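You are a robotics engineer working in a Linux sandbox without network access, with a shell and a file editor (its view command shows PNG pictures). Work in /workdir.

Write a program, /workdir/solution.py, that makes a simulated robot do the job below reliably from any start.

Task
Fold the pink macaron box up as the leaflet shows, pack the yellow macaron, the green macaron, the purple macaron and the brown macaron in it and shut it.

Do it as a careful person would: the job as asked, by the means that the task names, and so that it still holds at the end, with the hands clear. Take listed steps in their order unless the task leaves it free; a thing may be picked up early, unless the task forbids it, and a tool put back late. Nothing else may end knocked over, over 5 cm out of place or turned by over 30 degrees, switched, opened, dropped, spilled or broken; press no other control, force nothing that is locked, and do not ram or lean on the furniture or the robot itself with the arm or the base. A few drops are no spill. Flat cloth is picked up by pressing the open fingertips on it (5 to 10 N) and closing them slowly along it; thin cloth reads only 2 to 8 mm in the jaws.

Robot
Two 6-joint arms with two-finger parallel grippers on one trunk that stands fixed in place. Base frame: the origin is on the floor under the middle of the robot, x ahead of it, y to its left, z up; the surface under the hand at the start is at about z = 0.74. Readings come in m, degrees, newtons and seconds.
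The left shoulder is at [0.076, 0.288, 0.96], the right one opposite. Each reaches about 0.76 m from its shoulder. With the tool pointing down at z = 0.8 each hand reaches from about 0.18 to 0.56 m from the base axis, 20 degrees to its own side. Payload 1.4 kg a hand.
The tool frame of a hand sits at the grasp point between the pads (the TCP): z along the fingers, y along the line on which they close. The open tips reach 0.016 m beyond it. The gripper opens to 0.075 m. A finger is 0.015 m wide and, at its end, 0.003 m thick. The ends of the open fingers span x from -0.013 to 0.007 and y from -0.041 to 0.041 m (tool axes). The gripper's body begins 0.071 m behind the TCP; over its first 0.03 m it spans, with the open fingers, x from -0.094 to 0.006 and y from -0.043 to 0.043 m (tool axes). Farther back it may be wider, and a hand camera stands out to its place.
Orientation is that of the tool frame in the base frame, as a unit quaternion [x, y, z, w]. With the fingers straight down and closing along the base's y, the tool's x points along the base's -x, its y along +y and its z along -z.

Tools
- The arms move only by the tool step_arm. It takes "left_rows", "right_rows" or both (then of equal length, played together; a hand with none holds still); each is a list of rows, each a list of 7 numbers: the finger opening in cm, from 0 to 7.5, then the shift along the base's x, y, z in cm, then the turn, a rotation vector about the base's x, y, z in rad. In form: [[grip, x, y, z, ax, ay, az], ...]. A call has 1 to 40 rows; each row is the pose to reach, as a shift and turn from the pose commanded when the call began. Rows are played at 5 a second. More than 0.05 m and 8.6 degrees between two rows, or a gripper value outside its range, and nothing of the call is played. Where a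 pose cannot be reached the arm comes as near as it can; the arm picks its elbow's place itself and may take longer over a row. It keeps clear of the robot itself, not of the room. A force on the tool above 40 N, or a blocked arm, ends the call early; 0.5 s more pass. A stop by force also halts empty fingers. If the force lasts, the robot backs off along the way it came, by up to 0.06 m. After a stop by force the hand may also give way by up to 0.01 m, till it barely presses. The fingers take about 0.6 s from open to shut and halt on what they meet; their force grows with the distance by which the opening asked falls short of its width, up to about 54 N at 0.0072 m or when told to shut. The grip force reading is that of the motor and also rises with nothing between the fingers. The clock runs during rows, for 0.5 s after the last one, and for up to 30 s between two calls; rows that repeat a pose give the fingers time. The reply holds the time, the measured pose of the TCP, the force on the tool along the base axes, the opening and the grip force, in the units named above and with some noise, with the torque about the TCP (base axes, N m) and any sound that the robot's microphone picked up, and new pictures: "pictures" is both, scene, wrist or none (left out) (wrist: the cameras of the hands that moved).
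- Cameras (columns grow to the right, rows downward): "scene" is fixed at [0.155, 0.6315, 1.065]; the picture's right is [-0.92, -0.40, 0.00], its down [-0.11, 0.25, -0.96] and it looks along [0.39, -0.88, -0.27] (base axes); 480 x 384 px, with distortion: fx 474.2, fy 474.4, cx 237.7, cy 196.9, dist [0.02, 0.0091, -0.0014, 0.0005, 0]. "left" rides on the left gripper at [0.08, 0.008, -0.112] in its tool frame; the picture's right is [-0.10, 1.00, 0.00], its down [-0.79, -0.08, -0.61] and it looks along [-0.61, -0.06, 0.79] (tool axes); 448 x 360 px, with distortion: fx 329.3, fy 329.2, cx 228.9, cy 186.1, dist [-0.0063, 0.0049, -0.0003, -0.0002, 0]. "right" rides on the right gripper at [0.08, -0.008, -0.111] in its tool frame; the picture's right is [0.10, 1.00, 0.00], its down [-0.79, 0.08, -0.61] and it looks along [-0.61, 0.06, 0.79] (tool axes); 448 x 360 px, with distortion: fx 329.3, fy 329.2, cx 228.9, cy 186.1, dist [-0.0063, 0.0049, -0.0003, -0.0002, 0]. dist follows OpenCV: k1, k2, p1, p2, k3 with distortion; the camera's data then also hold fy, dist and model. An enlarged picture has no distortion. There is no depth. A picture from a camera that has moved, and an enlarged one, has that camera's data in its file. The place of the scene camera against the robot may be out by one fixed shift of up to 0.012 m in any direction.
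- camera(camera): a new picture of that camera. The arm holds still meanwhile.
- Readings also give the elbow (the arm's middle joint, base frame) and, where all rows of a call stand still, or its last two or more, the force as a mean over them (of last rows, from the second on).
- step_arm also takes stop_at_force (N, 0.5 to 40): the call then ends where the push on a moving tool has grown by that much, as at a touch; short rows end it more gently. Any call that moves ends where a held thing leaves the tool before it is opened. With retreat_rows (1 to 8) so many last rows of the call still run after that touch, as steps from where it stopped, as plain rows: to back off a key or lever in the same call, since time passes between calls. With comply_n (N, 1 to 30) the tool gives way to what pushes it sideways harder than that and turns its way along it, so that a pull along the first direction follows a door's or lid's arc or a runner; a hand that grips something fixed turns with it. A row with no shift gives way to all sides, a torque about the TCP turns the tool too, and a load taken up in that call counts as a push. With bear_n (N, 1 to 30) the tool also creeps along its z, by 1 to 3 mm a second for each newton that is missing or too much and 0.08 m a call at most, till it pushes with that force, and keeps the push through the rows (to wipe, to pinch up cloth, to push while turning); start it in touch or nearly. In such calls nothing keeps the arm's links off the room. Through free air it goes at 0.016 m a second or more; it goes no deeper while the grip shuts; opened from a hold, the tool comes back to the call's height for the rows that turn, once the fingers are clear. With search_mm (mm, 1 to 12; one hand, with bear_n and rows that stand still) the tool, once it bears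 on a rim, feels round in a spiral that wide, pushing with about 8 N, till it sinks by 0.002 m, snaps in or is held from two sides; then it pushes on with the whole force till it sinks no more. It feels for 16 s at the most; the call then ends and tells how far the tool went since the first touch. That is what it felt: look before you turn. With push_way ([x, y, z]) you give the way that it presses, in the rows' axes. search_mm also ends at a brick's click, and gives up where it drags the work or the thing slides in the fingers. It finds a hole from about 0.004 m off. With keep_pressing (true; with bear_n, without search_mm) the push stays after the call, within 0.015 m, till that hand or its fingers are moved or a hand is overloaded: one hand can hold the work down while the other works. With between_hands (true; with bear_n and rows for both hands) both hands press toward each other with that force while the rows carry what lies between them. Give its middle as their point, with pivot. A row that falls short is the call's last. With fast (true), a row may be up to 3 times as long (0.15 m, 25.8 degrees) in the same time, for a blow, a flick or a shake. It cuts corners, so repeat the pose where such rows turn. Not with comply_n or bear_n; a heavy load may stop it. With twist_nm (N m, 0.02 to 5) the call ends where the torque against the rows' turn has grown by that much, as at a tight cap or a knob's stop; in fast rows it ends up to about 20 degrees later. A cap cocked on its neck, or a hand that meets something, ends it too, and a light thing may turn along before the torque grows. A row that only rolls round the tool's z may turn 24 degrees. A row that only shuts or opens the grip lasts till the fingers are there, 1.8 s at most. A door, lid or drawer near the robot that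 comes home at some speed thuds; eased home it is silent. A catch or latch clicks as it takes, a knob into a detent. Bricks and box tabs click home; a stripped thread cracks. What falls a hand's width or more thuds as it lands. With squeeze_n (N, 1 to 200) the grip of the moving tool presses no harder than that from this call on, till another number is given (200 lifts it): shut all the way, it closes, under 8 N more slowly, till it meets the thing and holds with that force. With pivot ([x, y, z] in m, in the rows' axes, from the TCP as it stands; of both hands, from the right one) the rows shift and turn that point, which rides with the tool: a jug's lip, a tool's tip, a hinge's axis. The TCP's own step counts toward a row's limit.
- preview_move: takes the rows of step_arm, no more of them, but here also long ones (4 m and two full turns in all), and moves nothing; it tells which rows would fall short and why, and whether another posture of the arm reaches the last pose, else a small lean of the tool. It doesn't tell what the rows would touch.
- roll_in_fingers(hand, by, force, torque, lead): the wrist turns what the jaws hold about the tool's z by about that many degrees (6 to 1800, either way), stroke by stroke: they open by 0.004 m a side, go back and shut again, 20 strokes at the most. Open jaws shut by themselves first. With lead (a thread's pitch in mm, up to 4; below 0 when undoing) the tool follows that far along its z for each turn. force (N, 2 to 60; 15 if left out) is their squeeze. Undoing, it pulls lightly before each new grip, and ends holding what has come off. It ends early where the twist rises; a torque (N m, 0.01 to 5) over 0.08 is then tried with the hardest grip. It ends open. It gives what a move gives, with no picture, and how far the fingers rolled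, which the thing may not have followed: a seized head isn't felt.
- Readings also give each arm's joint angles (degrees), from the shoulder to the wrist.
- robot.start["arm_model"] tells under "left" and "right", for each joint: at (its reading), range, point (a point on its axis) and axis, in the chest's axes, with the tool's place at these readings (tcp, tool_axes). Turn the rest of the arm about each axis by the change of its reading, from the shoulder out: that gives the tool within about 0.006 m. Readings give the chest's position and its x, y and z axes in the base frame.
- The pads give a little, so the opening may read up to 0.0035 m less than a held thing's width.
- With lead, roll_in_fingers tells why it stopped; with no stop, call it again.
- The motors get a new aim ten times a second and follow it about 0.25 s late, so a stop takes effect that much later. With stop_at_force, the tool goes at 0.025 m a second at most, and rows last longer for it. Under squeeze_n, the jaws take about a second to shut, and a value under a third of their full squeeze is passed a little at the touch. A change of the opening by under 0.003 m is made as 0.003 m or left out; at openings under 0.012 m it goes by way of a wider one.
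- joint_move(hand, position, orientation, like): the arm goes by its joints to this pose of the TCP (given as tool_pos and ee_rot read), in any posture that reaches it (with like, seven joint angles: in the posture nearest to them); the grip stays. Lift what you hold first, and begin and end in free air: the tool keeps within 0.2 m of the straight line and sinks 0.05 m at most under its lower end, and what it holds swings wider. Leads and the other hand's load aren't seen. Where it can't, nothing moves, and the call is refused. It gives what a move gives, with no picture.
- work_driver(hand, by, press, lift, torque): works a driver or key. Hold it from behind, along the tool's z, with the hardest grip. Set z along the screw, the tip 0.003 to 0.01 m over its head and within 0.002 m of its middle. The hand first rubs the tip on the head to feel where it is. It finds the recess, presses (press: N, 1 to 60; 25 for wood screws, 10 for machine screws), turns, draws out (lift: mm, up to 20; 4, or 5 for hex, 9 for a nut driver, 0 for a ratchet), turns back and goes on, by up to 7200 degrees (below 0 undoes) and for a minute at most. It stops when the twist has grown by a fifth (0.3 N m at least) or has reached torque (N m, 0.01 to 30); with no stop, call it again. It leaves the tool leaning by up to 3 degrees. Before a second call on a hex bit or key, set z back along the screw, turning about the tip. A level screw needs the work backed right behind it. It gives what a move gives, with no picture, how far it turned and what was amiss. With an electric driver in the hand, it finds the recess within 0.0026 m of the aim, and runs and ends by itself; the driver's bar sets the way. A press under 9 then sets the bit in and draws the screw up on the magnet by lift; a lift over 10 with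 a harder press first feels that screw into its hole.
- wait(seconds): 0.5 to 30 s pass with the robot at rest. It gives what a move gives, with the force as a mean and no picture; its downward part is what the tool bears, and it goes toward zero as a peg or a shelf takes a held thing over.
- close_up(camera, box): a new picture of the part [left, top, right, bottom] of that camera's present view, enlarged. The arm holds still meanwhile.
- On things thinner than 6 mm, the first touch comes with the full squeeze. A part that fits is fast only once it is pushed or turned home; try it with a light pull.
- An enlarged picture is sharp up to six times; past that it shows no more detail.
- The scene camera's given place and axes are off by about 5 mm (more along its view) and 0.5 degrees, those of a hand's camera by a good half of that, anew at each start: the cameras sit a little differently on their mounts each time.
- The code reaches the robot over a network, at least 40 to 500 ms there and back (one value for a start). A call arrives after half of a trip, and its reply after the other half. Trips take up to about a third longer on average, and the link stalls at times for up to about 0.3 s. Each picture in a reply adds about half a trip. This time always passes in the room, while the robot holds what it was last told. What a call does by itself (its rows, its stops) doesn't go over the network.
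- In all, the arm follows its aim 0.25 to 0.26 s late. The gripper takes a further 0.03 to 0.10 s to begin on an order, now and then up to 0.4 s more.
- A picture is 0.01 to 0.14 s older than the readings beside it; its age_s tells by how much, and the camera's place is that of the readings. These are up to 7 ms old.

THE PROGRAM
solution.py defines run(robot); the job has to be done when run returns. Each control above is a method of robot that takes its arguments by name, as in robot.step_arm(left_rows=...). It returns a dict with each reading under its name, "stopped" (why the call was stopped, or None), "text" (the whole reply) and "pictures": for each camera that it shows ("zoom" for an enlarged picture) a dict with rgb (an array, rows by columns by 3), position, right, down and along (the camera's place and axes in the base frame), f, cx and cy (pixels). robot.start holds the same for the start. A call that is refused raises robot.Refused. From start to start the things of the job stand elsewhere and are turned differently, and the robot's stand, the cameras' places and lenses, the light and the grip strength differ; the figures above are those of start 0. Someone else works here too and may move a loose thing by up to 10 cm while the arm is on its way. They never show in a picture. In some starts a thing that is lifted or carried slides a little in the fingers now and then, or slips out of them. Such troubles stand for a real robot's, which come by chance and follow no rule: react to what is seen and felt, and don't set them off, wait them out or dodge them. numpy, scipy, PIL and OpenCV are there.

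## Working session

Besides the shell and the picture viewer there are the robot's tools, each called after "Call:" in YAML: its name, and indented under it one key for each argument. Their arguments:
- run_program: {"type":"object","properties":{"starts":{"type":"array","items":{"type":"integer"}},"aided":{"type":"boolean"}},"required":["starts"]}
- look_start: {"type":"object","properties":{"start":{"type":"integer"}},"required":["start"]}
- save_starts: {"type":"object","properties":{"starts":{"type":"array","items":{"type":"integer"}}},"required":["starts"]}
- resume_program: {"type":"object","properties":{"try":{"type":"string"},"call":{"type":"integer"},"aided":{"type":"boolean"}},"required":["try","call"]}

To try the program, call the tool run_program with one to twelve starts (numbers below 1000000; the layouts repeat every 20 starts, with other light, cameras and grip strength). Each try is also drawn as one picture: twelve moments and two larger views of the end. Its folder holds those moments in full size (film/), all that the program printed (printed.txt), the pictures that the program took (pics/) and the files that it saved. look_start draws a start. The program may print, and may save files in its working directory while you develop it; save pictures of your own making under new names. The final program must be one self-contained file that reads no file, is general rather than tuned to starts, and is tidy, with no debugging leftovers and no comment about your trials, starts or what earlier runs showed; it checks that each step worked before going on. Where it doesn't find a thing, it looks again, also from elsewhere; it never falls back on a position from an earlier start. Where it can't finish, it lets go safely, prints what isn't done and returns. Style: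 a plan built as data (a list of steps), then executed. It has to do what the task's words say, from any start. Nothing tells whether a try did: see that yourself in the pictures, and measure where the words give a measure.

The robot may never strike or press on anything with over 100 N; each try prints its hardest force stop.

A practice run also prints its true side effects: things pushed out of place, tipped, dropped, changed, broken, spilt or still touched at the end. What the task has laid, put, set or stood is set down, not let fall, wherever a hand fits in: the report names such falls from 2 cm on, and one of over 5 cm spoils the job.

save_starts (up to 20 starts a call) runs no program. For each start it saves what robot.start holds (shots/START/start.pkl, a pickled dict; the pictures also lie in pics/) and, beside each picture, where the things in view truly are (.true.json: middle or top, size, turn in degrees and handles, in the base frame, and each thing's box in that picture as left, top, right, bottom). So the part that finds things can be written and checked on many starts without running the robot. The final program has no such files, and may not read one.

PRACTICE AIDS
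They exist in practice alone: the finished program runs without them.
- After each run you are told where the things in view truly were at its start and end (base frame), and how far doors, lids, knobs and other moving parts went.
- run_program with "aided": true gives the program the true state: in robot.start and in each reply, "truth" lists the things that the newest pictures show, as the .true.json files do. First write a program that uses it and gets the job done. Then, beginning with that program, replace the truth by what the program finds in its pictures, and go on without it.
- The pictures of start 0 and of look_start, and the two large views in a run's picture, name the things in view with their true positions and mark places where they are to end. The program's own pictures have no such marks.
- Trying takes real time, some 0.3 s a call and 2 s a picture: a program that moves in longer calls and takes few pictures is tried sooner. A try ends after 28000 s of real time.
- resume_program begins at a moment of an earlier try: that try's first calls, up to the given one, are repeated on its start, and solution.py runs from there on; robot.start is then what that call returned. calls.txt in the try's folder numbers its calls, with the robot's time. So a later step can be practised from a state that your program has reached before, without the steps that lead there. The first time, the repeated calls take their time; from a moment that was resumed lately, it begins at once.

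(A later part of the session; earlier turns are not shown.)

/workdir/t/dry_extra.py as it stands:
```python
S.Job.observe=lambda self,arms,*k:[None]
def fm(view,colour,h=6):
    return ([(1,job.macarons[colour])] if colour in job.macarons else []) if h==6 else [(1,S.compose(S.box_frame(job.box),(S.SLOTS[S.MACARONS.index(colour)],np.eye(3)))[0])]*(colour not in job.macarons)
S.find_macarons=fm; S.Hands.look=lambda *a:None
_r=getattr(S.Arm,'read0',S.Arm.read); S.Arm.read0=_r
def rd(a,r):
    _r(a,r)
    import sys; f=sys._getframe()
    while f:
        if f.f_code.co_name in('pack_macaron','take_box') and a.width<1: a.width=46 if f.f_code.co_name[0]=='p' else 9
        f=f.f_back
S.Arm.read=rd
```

```bash
cd /workdir; cat /tmp/x1.py; ls dev; cat dev/*.py | head -150
```

```text
def pinch_up(job, arm, crease, width, upright, roll, N=26, Q=16):
    axis = cross(crease.outward, Z)
    spot, tilt = crease.point(width - 28, 0), -2.3
    def bear(tilt, force, opening=None):
        job.move(arm, (spot, turn(tilt * axis) @ upright, opening, -force * Z), angle=2)
        spot[2] += np.clip(-force - arm.felt()[0][2], -8, 8) / 7
    job.rise(arm)
    arm.tip = vec(5, 0, 16)
    job.move(arm, (spot + 85 * Z, turn(tilt * axis) @ upright, 75), (spot + 20 * Z,))
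    spot[2] = job.touch(arm, spot + 5.5 * Z) + .7
    for _ in range(7):
        bear(tilt, 16)
        outward = arm.moment @ arm.frame[1] @ axis / max(arm.force[2], 8) * 1000
        _log('M %.1f %.0f'%(tilt,outward))
        if abs(outward + 5) < 18:
            break
        tilt += np.clip((outward + 5) / 35, -1, 1)
    job.move(arm, (spot, None, 45, -16 * Z), hold=6, squeeze_n=Q)
    arm.tip = vec(5, -(arm.width / 2 + 2) * np.sign(upright[:, 1] @ crease.outward), 16)
    spot = vec(*arm.felt()[1][:2], arm.aimed()[2] + 1)
    for a in range(0, roll + 1, 4):
        bear(tilt + a, N if a else 20, 35)
        if FILM: _film(job.hands)
        if arm.width < width - 2:
            break
    job.move(arm, (spot, turn(tilt * axis + a * .5 * axis) @ upright, arm.width + 6, -8 * Z), angle=4, squeeze_n=200)
    job.move(arm, (spot + 3 * Z, None, 75), (spot + 90 * Z,), step=15)

def t_side(job, side):
    s = SIDES[side]
    if side == 'far':
        drag(job, min(335,job.plate-140), 20)
    elif job.box['x']<325:
        drag(job, 335, 20)
    job.park(job.left, ASIDE)
    pinch_up(job, job.right, Crease(71.5 * s, -10, (s, 0)), 48, lean(90, 0, -20), 32)
    job.believe(**{side: 15})
    job.inspect(job.right, ALONG, [{side: a} for a in range(0, 50, 5)])

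def t_front(job):
    job.park(job.right, ASIDE)
    pinch_up(job, job.left, Crease(0, 124.6, (0, 1)), 51.5, lean(0,-12,0), 28)
    job.inspect(job.left, ACROSS, grid(dict(front=(0, 32), ridge=(0, 64)), 8))

def build_plan():
    ok = lambda job: True
    return [Step('survey', survey, (), ok, 1), Step('far', t_side, ('far',), ok, 1), Step('near', t_side, ('near',), ok, 1), Step('front', t_front, (), ok, 1)]
cal2.py
clr.py
clr2.py
dry.py
e21.py
e22.py
e23.py
e24.py
e25.py
kin0.py
lib1.py
lib2.py
mg.py
mk
old
ops.py
pan.py
pr
sheet.py
vis0.py
from numpy import array
CAL={'model': {'left': {'at': [40.97, 10.77, 0.0, 86.16, 82.57, 90.38, 40.3], 'range': [[-148.0, 173.0], [-88.0, 118.0], [0.0, 0.0], [2.0, 175.0], [-88.0, 88.0], [2.0, 178.0], [-118.0, 118.0]], 'point': [[0.06, 0.3, -0.0409], [0.0751, 0.2869, 0.0], [0.0751, 0.2869, 0.0], [0.1123, 0.2545, 0.2593], [0.3014, 0.0903, 0.2893], [0.3318, 0.064, 0.2157], [0.3023, 0.0899, 0.18]], 'axis': [[0.0, 0.0, -1.0], [0.6557, 0.755, 0.0], [0.0, 0.0, 0.0], [0.6557, 0.755, 0.0], [0.6557, 0.755, 0.0], [0.755, -0.6557, 0.0086], [-0.0109, 0.0006, 0.9999]], 'slides': [False, False, False, False, False, False, False], 'tcp': [0.2598, 0.0903, 0.0486], 'tool_axes': [[-0.9999, 0.0116, -0.0109], [0.0116, 0.9999, -0.0005], [0.0109, -0.0006, -0.9999]]}, 'right': {'at': [30.39, 14.85, 0.0, 94.17, 71.33, 89.7, 29.82], 'range': [[-148.0, 173.0], [-88.0, 118.0], [0.0, 0.0], [2.0, 175.0], [-88.0, 88.0], [2.0, 178.0], [-118.0, 118.0]], 'point': [[0.06, -0.3, -0.0409], [0.0772, -0.2899, 0.0], [0.0772, -0.2899, 0.0], [0.1356, -0.2556, 0.2552], [0.3523, -0.1286, 0.2321], [0.386, -0.1088, 0.1578], [0.3516, -0.1288, 0.1228]], 'axis': [[0.0, 0.0, 1.0], [-0.5059, 0.8626, 0.0], [0.0, 0.0, 0.0], [-0.5059, 0.8626, 0.0], [-0.5059, 0.8626, 0.0], [-0.8626, -0.5059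, 0.006], [-0.0078, 0.0015, -1.0]], 'slides': [False, False, False, False, False, False, False], 'tcp': [0.3066, -0.129, -0.0079], 'tool_axes': [[-0.9999, -0.01, 0.0078], [-0.01, 1.0, 0.0016], [-0.0078, 0.0015, -1.0]]}}, 'Bt': array([332.,  -8., 740.]), 'BR': array([[ 0.992966, -0.118404,  0.      ],
       [ 0.118404,  0.992966,  0.      ],
       [ 0.      ,  0.      ,  1.      ]]), 'scene': {'position': array([0.1275, 0.6295, 1.1574]), 'right': array([-0.897 , -0.4421,  0.    ]), 'down': array([-0.1809,  0.3671, -0.9124]), 'along': array([ 0.4033, -0.8184, -0.4092]), 'f': 471.5, 'cx': 237.7, 'cy': 196.9, 'fy': 471.7, 'dist': array([ 0.02  ,  0.0091, -0.0014,  0.0005,  0.    ]), 'model': 'radial', 'age_s': 0.05}, 'left': {'off': array([ 0.00192 ,  0.013963,  0.000873, -0.001047,  0.02234 , -0.032638]), 'sag': array([0.      , 0.000349, 0.      , 0.010996, 0.027053, 0.      ]), 'Bt': array([328.883947,  -1.971374, 732.938903]), 'BR': array([[ 0.992876, -0.118389,  0.013439],
       [ 0.118409,  0.992965, -0.000698],
       [-0.013261,  0.002284,  0.999909]])}, 'right': {'off': array([-0.011345, -0.01309 ,  0.020769, -0.118508, -0.035954,  0.07278 ]), 'sag': array([ 0.      ,  0.001571, -0.000698,  0.008378,  0.020595,  0.      ]), 'Bt': array([351.519174,  -1.100681, 738.913033]), 'BR': array([[ 0.99268 , -0.118817,  0.021642],
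       [ 0.118999,  0.992867, -0.007324],
       [-0.020618,  0.009846,  0.999739]])}}
import re,pickle,numpy as np
from lib1 import *
from cal2 import CAL
CH={h:Chain(CAL['model'][h]) for h in('left','right')}
def bounds():
    out=[]
    for o in pickle.load(open('/workdir/runs/012_start2/pv.pkl','rb')):
        m=re.search(r'\(row (\d+): the arm would meet the (other arm|robot.s body); short by ([\d.]+) m',o['text'])
        if not m: continue
        k=int(m[1])-1; d=float(m[3])*1000
        if k<1: continue
        a,b=o['qs'][k-1],o['qs'][k]; L=np.linalg.norm(CH['left'].fk(a)[0]-CH['left'].fk(b)[0])
        if d>L+1.5: continue
        out.append((m[2][:5],b+(a-b)*d/L,o['qr'],o['gl'],o['gr']))
    return out
if __name__=='__main__':
    B=bounds(); print(len(B),sum(b[0]=='other' for b in B))
    for k,q,qr,gl,gr in B:
        if k=='other': continue
        t,R,P,A=CH['left'].fk(q)
        cam=t+R@[80,8,-112]; w=t+R@[-42.5,0,-167]
        print('tcp',t.round(),'cam',cam.round(),'J5',w.round(),'J4',P[3].round(),'g',gl,'x',R[:,0].round(1))
from clr import *
from scipy.optimize import least_squares
from scipy.spatial import cKDTree
def boxpts(lo,hi,st=8):
    g=np.stack(np.meshgrid(*[np.linspace(a,b,max(2,int((b-a)/st)+1)) for a,b in zip(lo,hi)],indexing='ij'),-1).reshape(-1,3)
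    return g[((g==lo)|(g==hi)).any(1)]
def hand(g,side=1):
    parts={}
    f=[]
    for z in np.linspace(16,-71,14):
        th=3+(min(16-z,70))/70*19; x0=max(-94,-11-(16-z)*1.2)
        for x in np.linspace(x0,7,max(2,int((7-x0)/8))):
            for s in(1,-1): f+=[[x,s*(g/2+th),z],[x,s*g/2,z]]
    parts['finger']=np.array(f); parts['body']=boxpts([-94,-43,-101],[6,43,-71])
    parts['wrist']=np.array([[-42.5+30*np.cos(t),30*np.sin(t),z] for t in np.arange(0,6.28,.4) for z in np.arange(-105,-200,-10)])
    parts['cam']=boxpts([-14,-14,-14],[14,14,14],7)+[80,8*side,-112]
    parts['stalk']=np.array([[x,0,-125] for x in range(-10,70,8)])
    return parts
def world(h,q,g):
    t,R,P,A=CH[h].fk(q); p={k:v@R.T+t for k,v in hand(g,1 if h=='left' else -1).items()}
    return p,P
if __name__=='__main__':
  B=bounds()
  for k,q,qr,gl,gr in B:
    if k=='other': continue
    p,P=world('left',q,gl)
    o=[]
    for n,X in p.items():
        d=np.hypot(np.maximum(X[:,0]-145,0),np.maximum(X[:,2]-845,0)); i=d.argmin(); o.append((d[i],n,X[i].round()))
    o.sort(key=lambda x:x[0]); print('%.0f %s %s | %.0f %s'%(*o[0],*o[1][:2]))
  res=[]
  for k,q,qr,gl,gr in B:
    if k!='other': continue
    p,P=world('left',q,gl); r,Pr=world('right',qr,gr); o=[]
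    for n,X in p.items():
        T=cKDTree(X)
        for m,Y in r.items(): o.append((T.query(Y)[0].min(),n,m))
    res.append(min(o))
  import collections
  D=collections.defaultdict(list)
  for d,n,m in res: D[tuple(sorted((n,m)))].append(int(d))
  for k,v in D.items(): print(k,sorted(v))
"kinematic dry run of ../solution.py: joint limits and clearances"
import sys,pickle,numpy as np,importlib.util,os,io,contextlib
from scipy.spatial import cKDTree
from scipy.spatial.transform import Rotation as Rot
sys.path.insert(0,'/workdir/dev'); from clr2 import hand
import lib1; from lib1 import Chain,rv,J
from cal2 import CAL
st=pickle.load(open('/workdir/shots/2/start.pkl','rb'))
import json,glob
T=[t for f in sorted(glob.glob('/workdir/shots/2/pics/*.true.json')) for t in json.load(open(f))['things']]
class Fake:
    class Refused(Exception): pass
    def __init__(s):
        s.start=dict(st,truth=T); s.ch={h:Chain(st['arm_model'][h]) for h in('left','right')}; s.q={}; s.g={}; s.n=0; s.bad=[]
        for h,c in s.ch.items(): s.q[h]=c.ik(np.array(st[h+'_tool_pos'])*1000,Rot.from_quat(st[h+'_ee_rot']).as_matrix(),c.at); s.g[h]=75
    def reply(s):
        r=dict(text='',stopped=None,pictures={k:st['pictures']['scene'] for k in('scene','zoom','left','right')},truth=T)
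        for h,c in s.ch.items():
            t,R=c.fk(s.q[h])[:2]; r.update({h+'_tool_pos':t/1000,h+'_ee_rot':Rot.from_matrix(R).as_quat(),h+'_force':[0,0,0],h+'_moment':[0,0,0],h+'_joint angles':np.insert(np.degrees(s.q[h]),2,0),h+'_grip_width':s.g[h]/1000,h+'_grasp_force':0})
        return r
    def check(s):
        C={};Lk={};o=dict()
        for h,c in s.ch.items():
            k=CAL[h]; q=s.q[h]; t,R,P,A=c.fk(q); pts=hand(s.g[h],1 if h=='left' else -1); X=np.vstack(list(pts.values()))
            W=X@R.T+t; o['plat']=min(o.get('plat',999),np.hypot(np.maximum(W[:,0]-146,0),np.maximum(W[:,2]-844,0)).min()-20)
            l=[P[2],P[3],t+R@[-42.5,0,-167],t+R@[-42.5,0,-131]]; Lk[h]=np.vstack([a+(b-a)*np.linspace(0,1,12)[:,None] for a,b in zip(l,l[1:])])
            t,R=c.fk(q+k['off']+k['sag']*(c.grav(q)-lib1.G0))[:2]; C[h]=((X@R.T+t)-k['Bt'])@k['BR']
            o['low']=min(o.get('low',999),C[h][len(pts['finger']):,2].min()-15)
            o['lim']=min(o.get('lim',999),np.degrees(np.minimum(q-c.lim[:,0],c.lim[:,1]-q)).min()); o['elbow']=min(o.get('elbow',999),160-np.degrees(q[2]))
        o['hands']=cKDTree(C['left']).query(C['right'])[0].min()-8; o['links']=np.linalg.norm(Lk['left'][:,None]-Lk['right'],axis=2).min()-142
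        return o
    def step_arm(s,**kw):
        s.n+=1; T0={h:c.fk(s.q[h])[:2] for h,c in s.ch.items()}; n=max(len(kw.get(h+'_rows',[])) for h in s.ch); w={}
        for i in range(n):
            for h,c in s.ch.items():
                if h+'_rows' in kw:
                    r=np.array(kw[h+'_rows'][i]); s.q[h]=c.ik(T0[h][0]+r[1:4]*10,rv(r[4:])@T0[h][1],s.q[h]); s.g[h]=r[0]*10
            if i%2==0 or i==n-1:
                for k,v in s.check().items(): w[k]=min(w.get(k,999),v)
        w={k:int(v) for k,v in w.items() if v<5}
        if w: s.bad.append((s.n,w))
        return s.reply()
    def joint_move(s,hand,position,orientation,like): s.n+=1; s.q[hand]=np.radians(np.array(like)[J]); return s.reply()
    def __getattr__(s,k):
        def f(**kw): s.n+=1; return s.reply()
        return f
sp=importlib.util.spec_from_file_location('sol','/workdir/solution.py'); m=importlib.util.module_from_spec(sp); sp.loader.exec_module(m)
os.chdir('/tmp'); f=Fake()
if m.STATE:
    z=pickle.loads(m.STATE); f.q={'left':z['L']['qc'],'right':z['R']['qc']}; f.g={'left':z['L']['g'],'right':z['R']['g']}; f.n=z['n']; T[:]=list(z['truth'].values()); f.start.update(f.reply())
with contextlib.redirect_stdout(io.StringIO()) as o: m.run(f)
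print('calls',f.n); print('\n'.join(l for l in o.getvalue().split('\n') if 'LIMIT' in l))

import re
st=[(int(l.split()[-1]),l[3:50]) for l in o.getvalue().split('\n') if re.match(r'==.* \d+$',l)]
for (n0,t),(n1,_) in zip(st or [(0,'')],st[1:]+[(9999,'')]):
    w={}
    for n,d in f.bad:
        if n0<n<=n1:
            for k,v in d.items():
                if v<w.get(k,(99,))[0]: w[k]=(v,n-n0)
    if w: print(t,w)
def move(b,B,yaw=0):
    c=b.cal; b.frame=b.L.frame=b.R.frame=(c['BR'].T@(np.array([*B,740.])-c['Bt']),c['BR'].T@Rz(yaw))
def K(bw,t,H,r=36,gap=0,f=0,yaw=-20):
    p,R=mul(tilt(t),mul(panel('back',dict(back=bw)),(np.array([0,-76.5-r,-2.5-gap]),np.eye(3)))); return p,Rz(yaw*cs(H)[0])@ori(0,0,H-90),0,f*R[:,2]
def grab(b):
    b.locate(); b.L.tip=b.R.tip=np.array([0,0,16.])
    b.go(L=[((0,73,80),DOWN,40),wall(0,40),wall(0),wall(0)],step=15,hold=3,squeeze_n=35); b.say('L')
def P(bw,l,t,H,s=15,gap=0,f=0,yaw=-20):
    p,R=mul(tilt(t),mul(panel('lid',dict(back=bw,lid=l)),(np.array([0,-124.7-s,-2.5-gap]),np.eye(3)))); return p,Rz(yaw*cs(H)[0])@ori(0,0,H-90),0,f*R[:,2]
def seat(b):
    away(b,'R'); b.go(R=[((-20,-200,150),ori(0,0,-15))])
    b.locate(); b.L.tip=np.array([-2,0,16.]); O=ori(-90,0,-17)
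    b.go(L=[((0,68,90),O,0),((0,67,58),)],squeeze_n=200)
    b.go(L=[((0,67,z),None,None,(0,-.22*f,-f)) for z,f in((54,3),(54,12),(53,20),(52,25))],step=1,hold=2); b.say('L',ang(b,'L','front'))
    b.go(L=[((0,69,52),),((0,69,75),)],step=8); ang(b,'L','front')
def up(b):
```

```bash
cd /workdir; cat t/harness.py; cat src/c_calibration.py; cat t/dry.py | head -80; cat t/base.py; nproc
```

```text
# ======== dev harness
import pickle as _pk, copy as _copy, time as _time, traceback as _tb
np.set_printoptions(precision=1,suppress=True,linewidth=200)
class _D: n=0; shown={}; r=None; truth={}; fresh=set(); pics=[]; obs=[]; states={}; out=None; job=None; macs=[]; film=[]; t=0
_TN={'left side':'far','right side':'near','left front ear':'far front ear','right front ear':'near front ear','left back ear':'far back ear','right back ear':'near back ear','front wall':'front','wall top':'ridge','inner wall':'inner','back wall':'back','lid':'lid','lid flap':'flap','left lid wing':'far wing','right lid wing':'near wing'}
def _ab(k): return ''.join(w[0] for w in k.split()) if ' ' in k else k[:3]
def _log(*a): print(_D.n,*a,file=_D.out,flush=True)
def _truth(r):
    if r.get('truth') is None: return
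    _D.macs=[np.array(t['centre'])*1000-[0,0,740] for t in r['truth'] if t['name']=='macaron']
    for t in r['truth']:
        k=t['name'].replace('pink macaron box','').strip()
        if k in _TN: _D.truth[_TN[k]]=t['now']; _D.fresh.add(_TN[k])
        if t['name']=='pink macaron box': _D.truth.update(x=t['centre'][0]*1000,y=t['centre'][1]*1000,yaw=t['yaw']%360-180,tilt=t['tilt']); _D.fresh|={'x','y','yaw'}
def _tr(full=1): return ' '.join('%s%s%.0f'%(_ab(k),'=' if k in _D.fresh else '~',v) for k,v in _D.truth.items() if abs(v)>.6 and (full or abs(v-_D.shown.get(k,0))>.5))
_call=Hands.call
def _spy(self,control,**kw):
    r=_call(self,control,**kw); _D.n+=1; _D.t=r.get('t',_D.t); _D.r=r if 'left_force' in r else _D.r
    if r.get('pictures'): _truth(r)
    ex=[l for l in r['text'].split('\n') if l and not l.startswith(('t:','left_','right_','chest','left joints','right joints','stops so far'))]
    if ex and control not in('camera','close_up'): _log('   !',' | '.join(ex)[:300])
    return r
Hands.call=_spy
def _film(hands):
    c=hands.scene; f=hands.left.frame; d=(f[0]+f[1]@vec(*FILM[1])+[0,0,740])/1000-c['position']; z=d@c['along']; u=c['cx']+c['f']*(d@c['right'])/z; v=c['cy']+c['f']*(d@c['down'])/z
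    w=min(480,FILM[2]/1000*c['f']/z); h=w*.8; u=np.clip(u,w/2,480-w/2); v=np.clip(v,h/2,384-h/2); _D.fresh=set()
    if FILM[0]=='scene': p=hands.call('close_up',camera='scene',box=[int(x) for x in(u-w/2,v-h/2,u+w/2,v+h/2)])['pictures']['zoom']
    else: p=hands.call('camera',camera=FILM[0])['pictures'][FILM[0]]
    _D.film.append((_D.n,cv2.resize(p['rgb'],(480,384),interpolation=cv2.INTER_AREA))); _log('   film',len(_D.film)-1,_tr(0)); _D.shown=dict(_D.truth)
_mv=Hands.move_both
def _move(self,stops,**kw):
    import sys; f=sys._getframe(1)
    while f.f_code.co_name in('move','move_both'): f=f.f_back
    try: _mv(self,stops,**kw)
    finally:
        for a in stops:
            p,at=a.felt(); _log('  ',f.f_code.co_name,a.name[0],'aim',a.aimed(),'off',(at if a.push.any() else a.at())-a.aimed(),'felt',p.round(),'ff',a.push+0,'w%.1f g%.0f T%.1f'%(a.width,_D.r[a.name+'_grasp_force'],a.torques()[1]))
    if FILM and f.f_code.co_name in FILM[3]: _film(self)
Hands.move_both=_move
_pic=Hands.picture
def _picture(self,arm):
    p=_pic(self,arm); _D.pics.append(dict(p,arm=arm.name,n=_D.n)); return p
Hands.picture=_picture
_obs=Job.observe
_fi=Fit.__init__
def _fit(self,*a,**k): _fi(self,*a,**k); _D.fit=self
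Fit.__init__=_fit
def _observe(self,arms,*a,**kw):
    _D.fresh=set(); before=dict(self.box); k=len(_D.pics); fit=None; t=_time.process_time()
    try: return _obs(self,arms,*a,**kw)
    finally:
        fit=_D.fit; _D.obs.append(dict(n=_D.n,pics=list(range(k,len(_D.pics))),before=before,args=a,kw=kw,after=dict(self.box),truth=dict(_D.truth),fresh=set(_D.fresh),step=_D.step))
        _log('OBS',len(_D.obs)-1,fit and '%d %.2f'%(fit.count,fit.share),' '.join('%s=%.0f%s'%(_ab(k),v,'(%.0f)'%_D.truth[k] if k in _D.fresh else '') for k,v in self.box.items() if k in('x','y','yaw') or abs(v-before.get(k,0))>2.5 or k in _D.fresh and abs(_D.truth[k]-v)>2.5),'%.0fs'%(_time.process_time()-t))
        if TRUST:
            self.believe(**{k:v for k,v in _D.truth.items() if k in _D.fresh and k in PANELS and (k in self.box or abs(v)>2)})
Job.observe=_observe
_fm=find_macarons
def find_macarons(view,colour,*a):
    r=_fm(view,colour,*a)
    if r and _D.job.box: _log('   mac',colour,*['%.2f %s'%(s,p[:2]) for s,p in r[:2]],'true',min(_D.macs,key=lambda m:np.linalg.norm(m-r[0][1]),default=None))
    return r
_AK=('errors','mount','white','aim','sent','way','push','grip','tip','frame')
def _stash(job,i):
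    d={k:v for k,v in vars(job).items() if k not in('hands','left','right','arms','move','move_both','holder')}
    _D.states[i]=_copy.deepcopy(dict(n=_D.n,i=i,job=d,holder=job.holder and job.holder.name,arms={a.name:dict({k:getattr(a,k) for k in _AK},chain=vars(a.chain)) for a in job.arms},truth=_D.truth,scene=job.hands.scene,heard=job.hands.heard))
def _restore(job,st):
    vars(job).update(st['job']); _D.n=st['n']; _D.truth=st['truth']; job.hands.scene=st['scene']; job.hands.heard=st.get('heard','click')
    for a in job.arms: d=dict(st['arms'][a.name]); vars(a.chain).update(d.pop('chain')); vars(a).update(d); a.read(job.hands.robot.start0)
    job.holder={a.name:a for a in job.arms}.get(st['holder'])
def run(robot):
    _D.out=open('log.txt','w'); st=_pk.loads(STATE) if STATE else None; first=0
    class P:
        def __getattr__(s,k): return getattr(robot,k)
    r=P(); r.start0=robot.start
    if st: r.start=dict(START0)
    job=_D.job=Job(r); job.hands.scene={k:v for k,v in r.start['pictures']['scene'].items() if k!='rgb'}; _truth(robot.start)
    if st: _restore(job,st); first=st['i']
    plan=build_plan(); res=[]
    try:
        for i,step in list(enumerate(plan))[first:LAST]:
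            _stash(job,i); _D.step=step.name; _log('==',i,step.name,'t=%.0f'%_D.t); tries=[0]
            def action(*a,step=step): tries[0]+=1; _log('-- try',tries[0]); return step.action(*a)
            ok=perform(job,step._replace(action=action)); res.append('%d%s'%(i,'' if tries[0]==1 else 'x%d'%tries[0]))
            if not ok: print('FAILED',i,step.name); break
        else: _stash(job,i+1)
    except Exception: print(_tb.format_exc()[-700:])
    finally:
        print(' '.join(r for r in res if 'x' in r),'|',_tr()); _log('END',_tr())
        _pk.dump(dict(pics=_D.pics,obs=_D.obs,film=_D.film,start={k:v for k,v in r.start.items()},arms={a.name:{k:getattr(a,k) for k in _AK} for a in job.arms}),open('log.pkl','wb')); _pk.dump(_D.states,open('states.pkl','wb'))


# ---------------------------------------------------------------- the arms' errors

POSE_SPREADS = dict(x=25, y=25, z=20, roll=6, pitch=6, yaw=6)
POSE_NOISE = vec(.3, .3, .3, .08, .08, .08)


class Sighting:
    """The pose of the flat blank as one view has it."""

    def __init__(self, view, state, reach):
        self.view = view
        view.renew()
        if reach:
            state = search([view], state, reach, reach / 5)
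        fit = Fit([view], state, POSE_SPREADS, (20, 14, 9, 5, 3) if reach else (6, 3, 2))
        self.good = fit.count > 40 and fit.share > .55
        self.frame = box_frame(fit.state)
        spread = np.linalg.inv(fit.information + 1e-4 * np.eye(6)) + np.diag(POSE_NOISE ** 2)
        self.weights = np.linalg.cholesky(np.linalg.inv(spread)).T

    def miss(self, errors, blank):
        origin, axes = compose(self.view.camera, inverse(self.view.camera_with(errors)), blank)
        return self.weights @ np.r_[origin - self.frame[0], np.degrees(log_turn(self.frame[1].T @ axes))]


class Fingertips:
    """Where an arm's camera sees the ends of its open fingers."""
    ENDS = np.array([[5.2, -39.5, 16], [5.2, 39.5, 16]])

    def __init__(self, views):
        self.view = views[0]
        light = np.sort([view.light / view.level for view in views], 0)[-2]
        self.pixels = np.array([self.apex(light, *np.round(pixel).astype(int) - 16)
                                for pixel in self.expected(self.view.arm.errors)])

    @staticmethod
    def apex(light, left, top):
        window = cv2.resize(light[top:top + 32, left:left + 32], None, fx=4, fy=4, interpolation=cv2.INTER_CUBIC)
        dark = window < (np.median(window[:10]) + np.percentile(window, 3)) / 2
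        row = min(np.argmax(dark.sum(1) > 3), 119)
        return left + (dark[row + 8] @ np.arange(128) / max(dark[row + 8].sum(), 1) - 1.5) / 4, top + (row - 1.5) / 4

    def expected(self, errors):
        origin, axes = self.view.arm.lens(errors)
        return self.view.pixels((self.ENDS - origin) @ axes)

    def miss(self, errors, blank):
        return np.r_[(self.expected(errors) - self.pixels).ravel() / .7, 0, 0]


def adjust(sightings, state):
    """Sets the arms' errors so that all sightings show one blank on the table; gives its state and each one's miss."""
    arms = list(dict.fromkeys(sighting.view.arm for sighting in sightings))

    def misses(x):
        errors, blank = dict(zip(arms, USUAL_ERRORS + ERROR_SPREAD * x[3:].reshape(len(arms), -1))), placed(*x[:3])
        return np.array([sighting.miss(errors[sighting.view.arm], blank) for sighting in sightings])

    def cost(x):
        rows = misses(x)
        return np.r_[x[3:], (rows / (1 + (rows ** 2).mean(1, keepdims=True) / 16) ** .25).ravel()]

    first = [[state['x'], state['y'], state['yaw']]] + [(arm.errors - USUAL_ERRORS) / ERROR_SPREAD for arm in arms]
    x = least_squares(cost, np.concatenate(first), max_nfev=12, ftol=1e-3).x
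    for arm, change in zip(arms, x[3:].reshape(len(arms), -1)):
        arm.errors = USUAL_ERRORS + ERROR_SPREAD * change
    return dict(zip(('x', 'y', 'yaw'), x[:3])), np.sqrt((misses(x) ** 2).mean(1))


def calibrate(views):
    """Finds one arm's errors from its views of the flat blank; gives the sightings that agree, and the blank's state."""
    views[0].arm.errors = USUAL_ERRORS.copy()
    for view in views:
        view.renew()
    state = search(views[::3], dict(x=320, y=30, yaw=0), 160, 45)
    sightings = [Fingertips(views)]
    for view in views:
        sighting = Sighting(view, state, 40 if len(sightings) < 5 else 20)
        if sighting.good:
            sightings.append(sighting)
            state, _ = adjust(sightings, state)
    sightings = sightings[:1] + [sighting for sighting in (Sighting(view, state, 0) for view in views) if sighting.good]
    state, misses = adjust(sightings, state)
    return [sighting for sighting, miss in zip(sightings, misses) if miss < 3.5], state
"dry.py layout.. : kinematic margins per step"
from base import *
from scipy.spatial import cKDTree
S=load(); Rot=S.Rotation; J=S.JOINTS
class Fake:
    class Refused(Exception): pass
    def __init__(s,n):
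        s.start=start(n); s.ch={h:S.Chain(s.start['arm_model'][h],np.array(s.start['chest position'])) for h in('left','right')}; s.q={h:c.rest.copy() for h,c in s.ch.items()}; s.g={h:75 for h in s.ch}; s.bad={}; s.n=0
    def reply(s):
        r=dict(text='',stopped=None)
        for h,c in s.ch.items():
            t,R=c.forward(s.q[h])[:2]; r.update({h+'_tool_pos':t/1000,h+'_ee_rot':Rot.from_matrix(R).as_quat(),h+'_force':[0,0,0],h+'_moment':[0,0,0],h+'_joint angles':np.insert(np.degrees(s.q[h]),2,0),h+'_grip_width':s.g[h]/1000,h+'_grasp_force':0})
        return r
    def check(s,miss):
        C={};Lk={};o={'reach':5.5-miss}
        def put(k,v): o[k]=min(o.get(k,999),v)
        for a in s.job.arms:
            h=a.name; q=s.q[h]; t,R,P,A=s.ch[h].forward(q); X,nf=hand(s.g[h],a.side); W=X@R.T+t
            put('plat'+h[0],np.hypot(np.maximum(W[:,0]-146,0),np.maximum(W[:,2]-844,0)).min()-20)
            l=[P[2],P[3],t+R@[-42.5,0,-167],t+R@[-42.5,0,-131]]; Lk[h]=np.vstack([x+(y-x)*np.linspace(0,1,12)[:,None] for x,y in zip(l,l[1:])])
            t,R=a.tool(a.aim if 0 else q); C[h]=W=X@R.T+t; put('low'+h[0],W[nf:,2].min()-15)
            m=np.minimum(np.degrees(q)-LIM[:,0],LIM[:,1]-np.degrees(q)); put('J%d'%(m.argmin()+1)+h[0],m.min()-5); put('elbow'+h[0],160-np.degrees(q[2]))
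            put('leaf'+h[0],(s.job.plate+75+.3*W[:,2]-W[:,0])[W[:,2]<230].min(initial=99)-3)
        o['hands']=cKDTree(C['left']).query(C['right'])[0].min()-8; o['links']=np.linalg.norm(Lk['left'][:,None]-Lk['right'],axis=2).min()-142
        f=sys._getframe()
        while f.f_code.co_name not in('move_both',): f=f.f_back
        while f.f_code.co_name in('move','move_both','track','touch'): f=f.f_back
        if f.f_code.co_name in('park','rise','hover_over','steer','pack_macaron','carry_box') or f.f_code.co_name=='raise_back' and 0:
            key=tuple(s.job.box.items())
            if key!=s.__dict__.get('key'):
                fr=S.panel_frames(s.job.box,S.box_frame(s.job.box)); s.key=key; s.tree=cKDTree(np.vstack([boxpts(p.corners.min(0),p.corners.max(0),7)@fr[n][1].T+fr[n][0] for n,p in S.PANELS.items() if n!='floor']))
            for h,W in C.items():
                W=W[W[:,2]>60]; o['card'+h[0]]=s.tree.query(W)[0].min()-8 if not(h=='left' and (s.job.carrying or f.f_code.co_name=='rise') or s.job.holder and s.job.holder.name==h) else 99
        for k,v in o.items():
            if v<min(5,s.bad.get(k,(99,))[0]): s.bad[k]=(int(np.floor(v)),f.f_code.co_name+':%d'%(f.f_lineno-f.f_code.co_firstlineno))
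    def step_arm(s,**kw):
        s.n+=1; T0={h:c.forward(s.q[h])[:2] for h,c in s.ch.items()}; n=max(len(kw.get(h+'_rows',[])) for h in s.ch); last=None
        for i in range(n):
            miss=0
            for h,c in s.ch.items():
                if h+'_rows' in kw:
                    r=np.array(kw[h+'_rows'][i]); p=T0[h][0]+r[1:4]*10; s.q[h]=c.solve(p,S.exp_turn(r[4:])@T0[h][1],s.q[h]); s.g[h]=r[0]*10
            qq=np.r_[s.q['left'],s.q['right']]
            if last is None or i==n-1 or abs(qq-last).max()>.05: s.check(0); last=qq
        return s.reply()
    def __getattr__(s,k):
        def f(**kw): s.n+=1; return s.reply()
        return f
def dry(n,only=None):
    f=Fake(n); job=f.job=S.Job(f); x,y,yaw,mx,my=LAY[n]; job.plate=mx-35
    ys=sorted(t['centre'][1]*1000 for g in glob.glob(f'/workdir/shots/{n}/pics/*.true.json') for t in json.load(open(g))['things'] if t['name']=='macaron')
    job.macarons={c:S.vec(mx,ys[-1]-80*i,6) for i,c in enumerate(S.MACARONS)}
    S.Job.observe=lambda *a,**k:None
    def touch(self,arm,p): self.move(arm,(p-5*S.Z,)); return p[2]-5
    S.Job.touch=touch; S.Arm.felt=lambda a:(a.push,a.aimed()); S.Arm.at=lambda a:a.aimed()
    if os.path.exists('/workdir/t/dry_extra.py'): exec(open('/workdir/t/dry_extra.py').read(),dict(S=S,np=np,job=job))
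    for a in job.arms: f.q[a.name]=q=a.solve(*S.mirrored(a,S.HOME),a.q); a.q=q; a.settle(q)
    job.believe(x=x,y=y,yaw=yaw); out=[]
    for i,st in list(enumerate(S.build_plan()))[1:]:
        if only and i>=only[1]: break
        f.bad={}
        if only and i<only[0]:
            if i==only[0]-1: job.believe(x=min(355,job.plate-122),y=20,yaw=0,back=36*(i>12),lid=10*(i>12),**(dict(far=90,near=90,front=90,ridge=90,inner=90,**{f'{s} {e} ear':90 for s in('far','near') for e in('front','back')}) if i>11 else {}),**({'flap':67,'far wing':97,'near wing':97} if i>17 else {}))
            continue
        try: st.action(job,*st.arguments)
        except S.Trouble as e: out.append(f'{i} TROUBLE {e}')
        if f.bad: out.append(f'| {i} {st.action.__name__} '+' '.join(f'{k}={v[0]}@{v[1]}' for k,v in f.bad.items()))
    print('LAYOUT',n,LAY[n][:4],'calls',f.n,*out,sep=' ')
only=[tuple(map(int,a.split('-'))) for a in sys.argv[1:] if '-' in a]
for n in sys.argv[1:]:
    if '-' not in n: dry(int(n),only and only[0])
import sys,os,glob,pickle,json,types
os.environ['OMP_NUM_THREADS']='1'
import numpy as np
np.set_printoptions(precision=1,suppress=True,linewidth=170)
def load(upto='z'):
    m=types.ModuleType('sol'); sys.modules['sol']=m
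    exec(compile(''.join(open(f).read() for f in sorted(glob.glob('/workdir/src/*.py')) if os.path.basename(f)[0]<=upto),'sol','exec'),m.__dict__); return m
LAY=[(342,-54,18,544,-150),(269,-62,-10,444,-213),(332,-8,7,538,-139),(322,75,-23,538,-71),(355,13,-18,545,11),(318,9,6,537,0),(337,-35,-18,545,0),(323,26,2,484,-198),(381,69,-34,595,-120),(317,-60,-1,495,0),(357,-44,-13,542,0),(261,-13,7,491,0),(391,2,-17,589,0),(274,37,-21,491,0),(384,32,18,595,-170),(303,136,5,481,0),(229,154,5,436,-62),(297,52,-10,485,0),(273,40,2,487,0),(273,46,-23,495,0)]
def start(n): return pickle.load(open(f'/workdir/shots/{n}/start.pkl','rb'))
def things(n): return {t['name']:t for f in sorted(glob.glob(f'/workdir/shots/{n}/pics/*.true.json')) for t in json.load(open(f))['things']}
def boxpts(lo,hi,st=8):
    g=np.stack(np.meshgrid(*[np.linspace(a,b,max(2,int((b-a)/st)+1)) for a,b in zip(lo,hi)],indexing='ij'),-1).reshape(-1,3)
    return g[((g==lo)|(g==hi)).any(1)]
_H={}
def hand(g,side=1):
    g=round(g)
    if (g,side) in _H: return _H[g,side]
    f=[]
    for z in np.linspace(16,-71,14):
        th=3+(min(16-z,70))/70*19; x0=max(-94,-11-(16-z)*1.2)
        for x in np.linspace(x0,7,max(2,int((7-x0)/8))):
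            for s in(1,-1): f+=[[x,s*(g/2+th),z],[x,s*g/2,z]]
    rest=[boxpts([-94,-43,-101],[6,43,-71]),[[-42.5+30*np.cos(t),30*np.sin(t),z] for t in np.arange(0,6.28,.4) for z in np.arange(-105,-200,-10)],boxpts([-14,-14,-14],[14,14,14],7)+[80,8*side,-112],[[x,0,-125] for x in range(-10,70,8)]]
    _H[g,side]=np.vstack([f]+rest),len(f); return _H[g,side]
LIM=np.array([[-148,173],[-88,118],[2,175],[-88,88],[2,178],[-118,118]])
def montage(ims,cols,w,path='/tmp/g.png'):
    import cv2
    ims=[cv2.resize(np.ascontiguousarray(i),(w,int(w*.8)),interpolation=cv2.INTER_AREA) for i in ims]; ims+=[ims[0]*0]*(-len(ims)%cols)
    cv2.imwrite(path,np.vstack([np.hstack(ims[i:i+cols]) for i in range(0,len(ims),cols)])[...,::-1])
2
```

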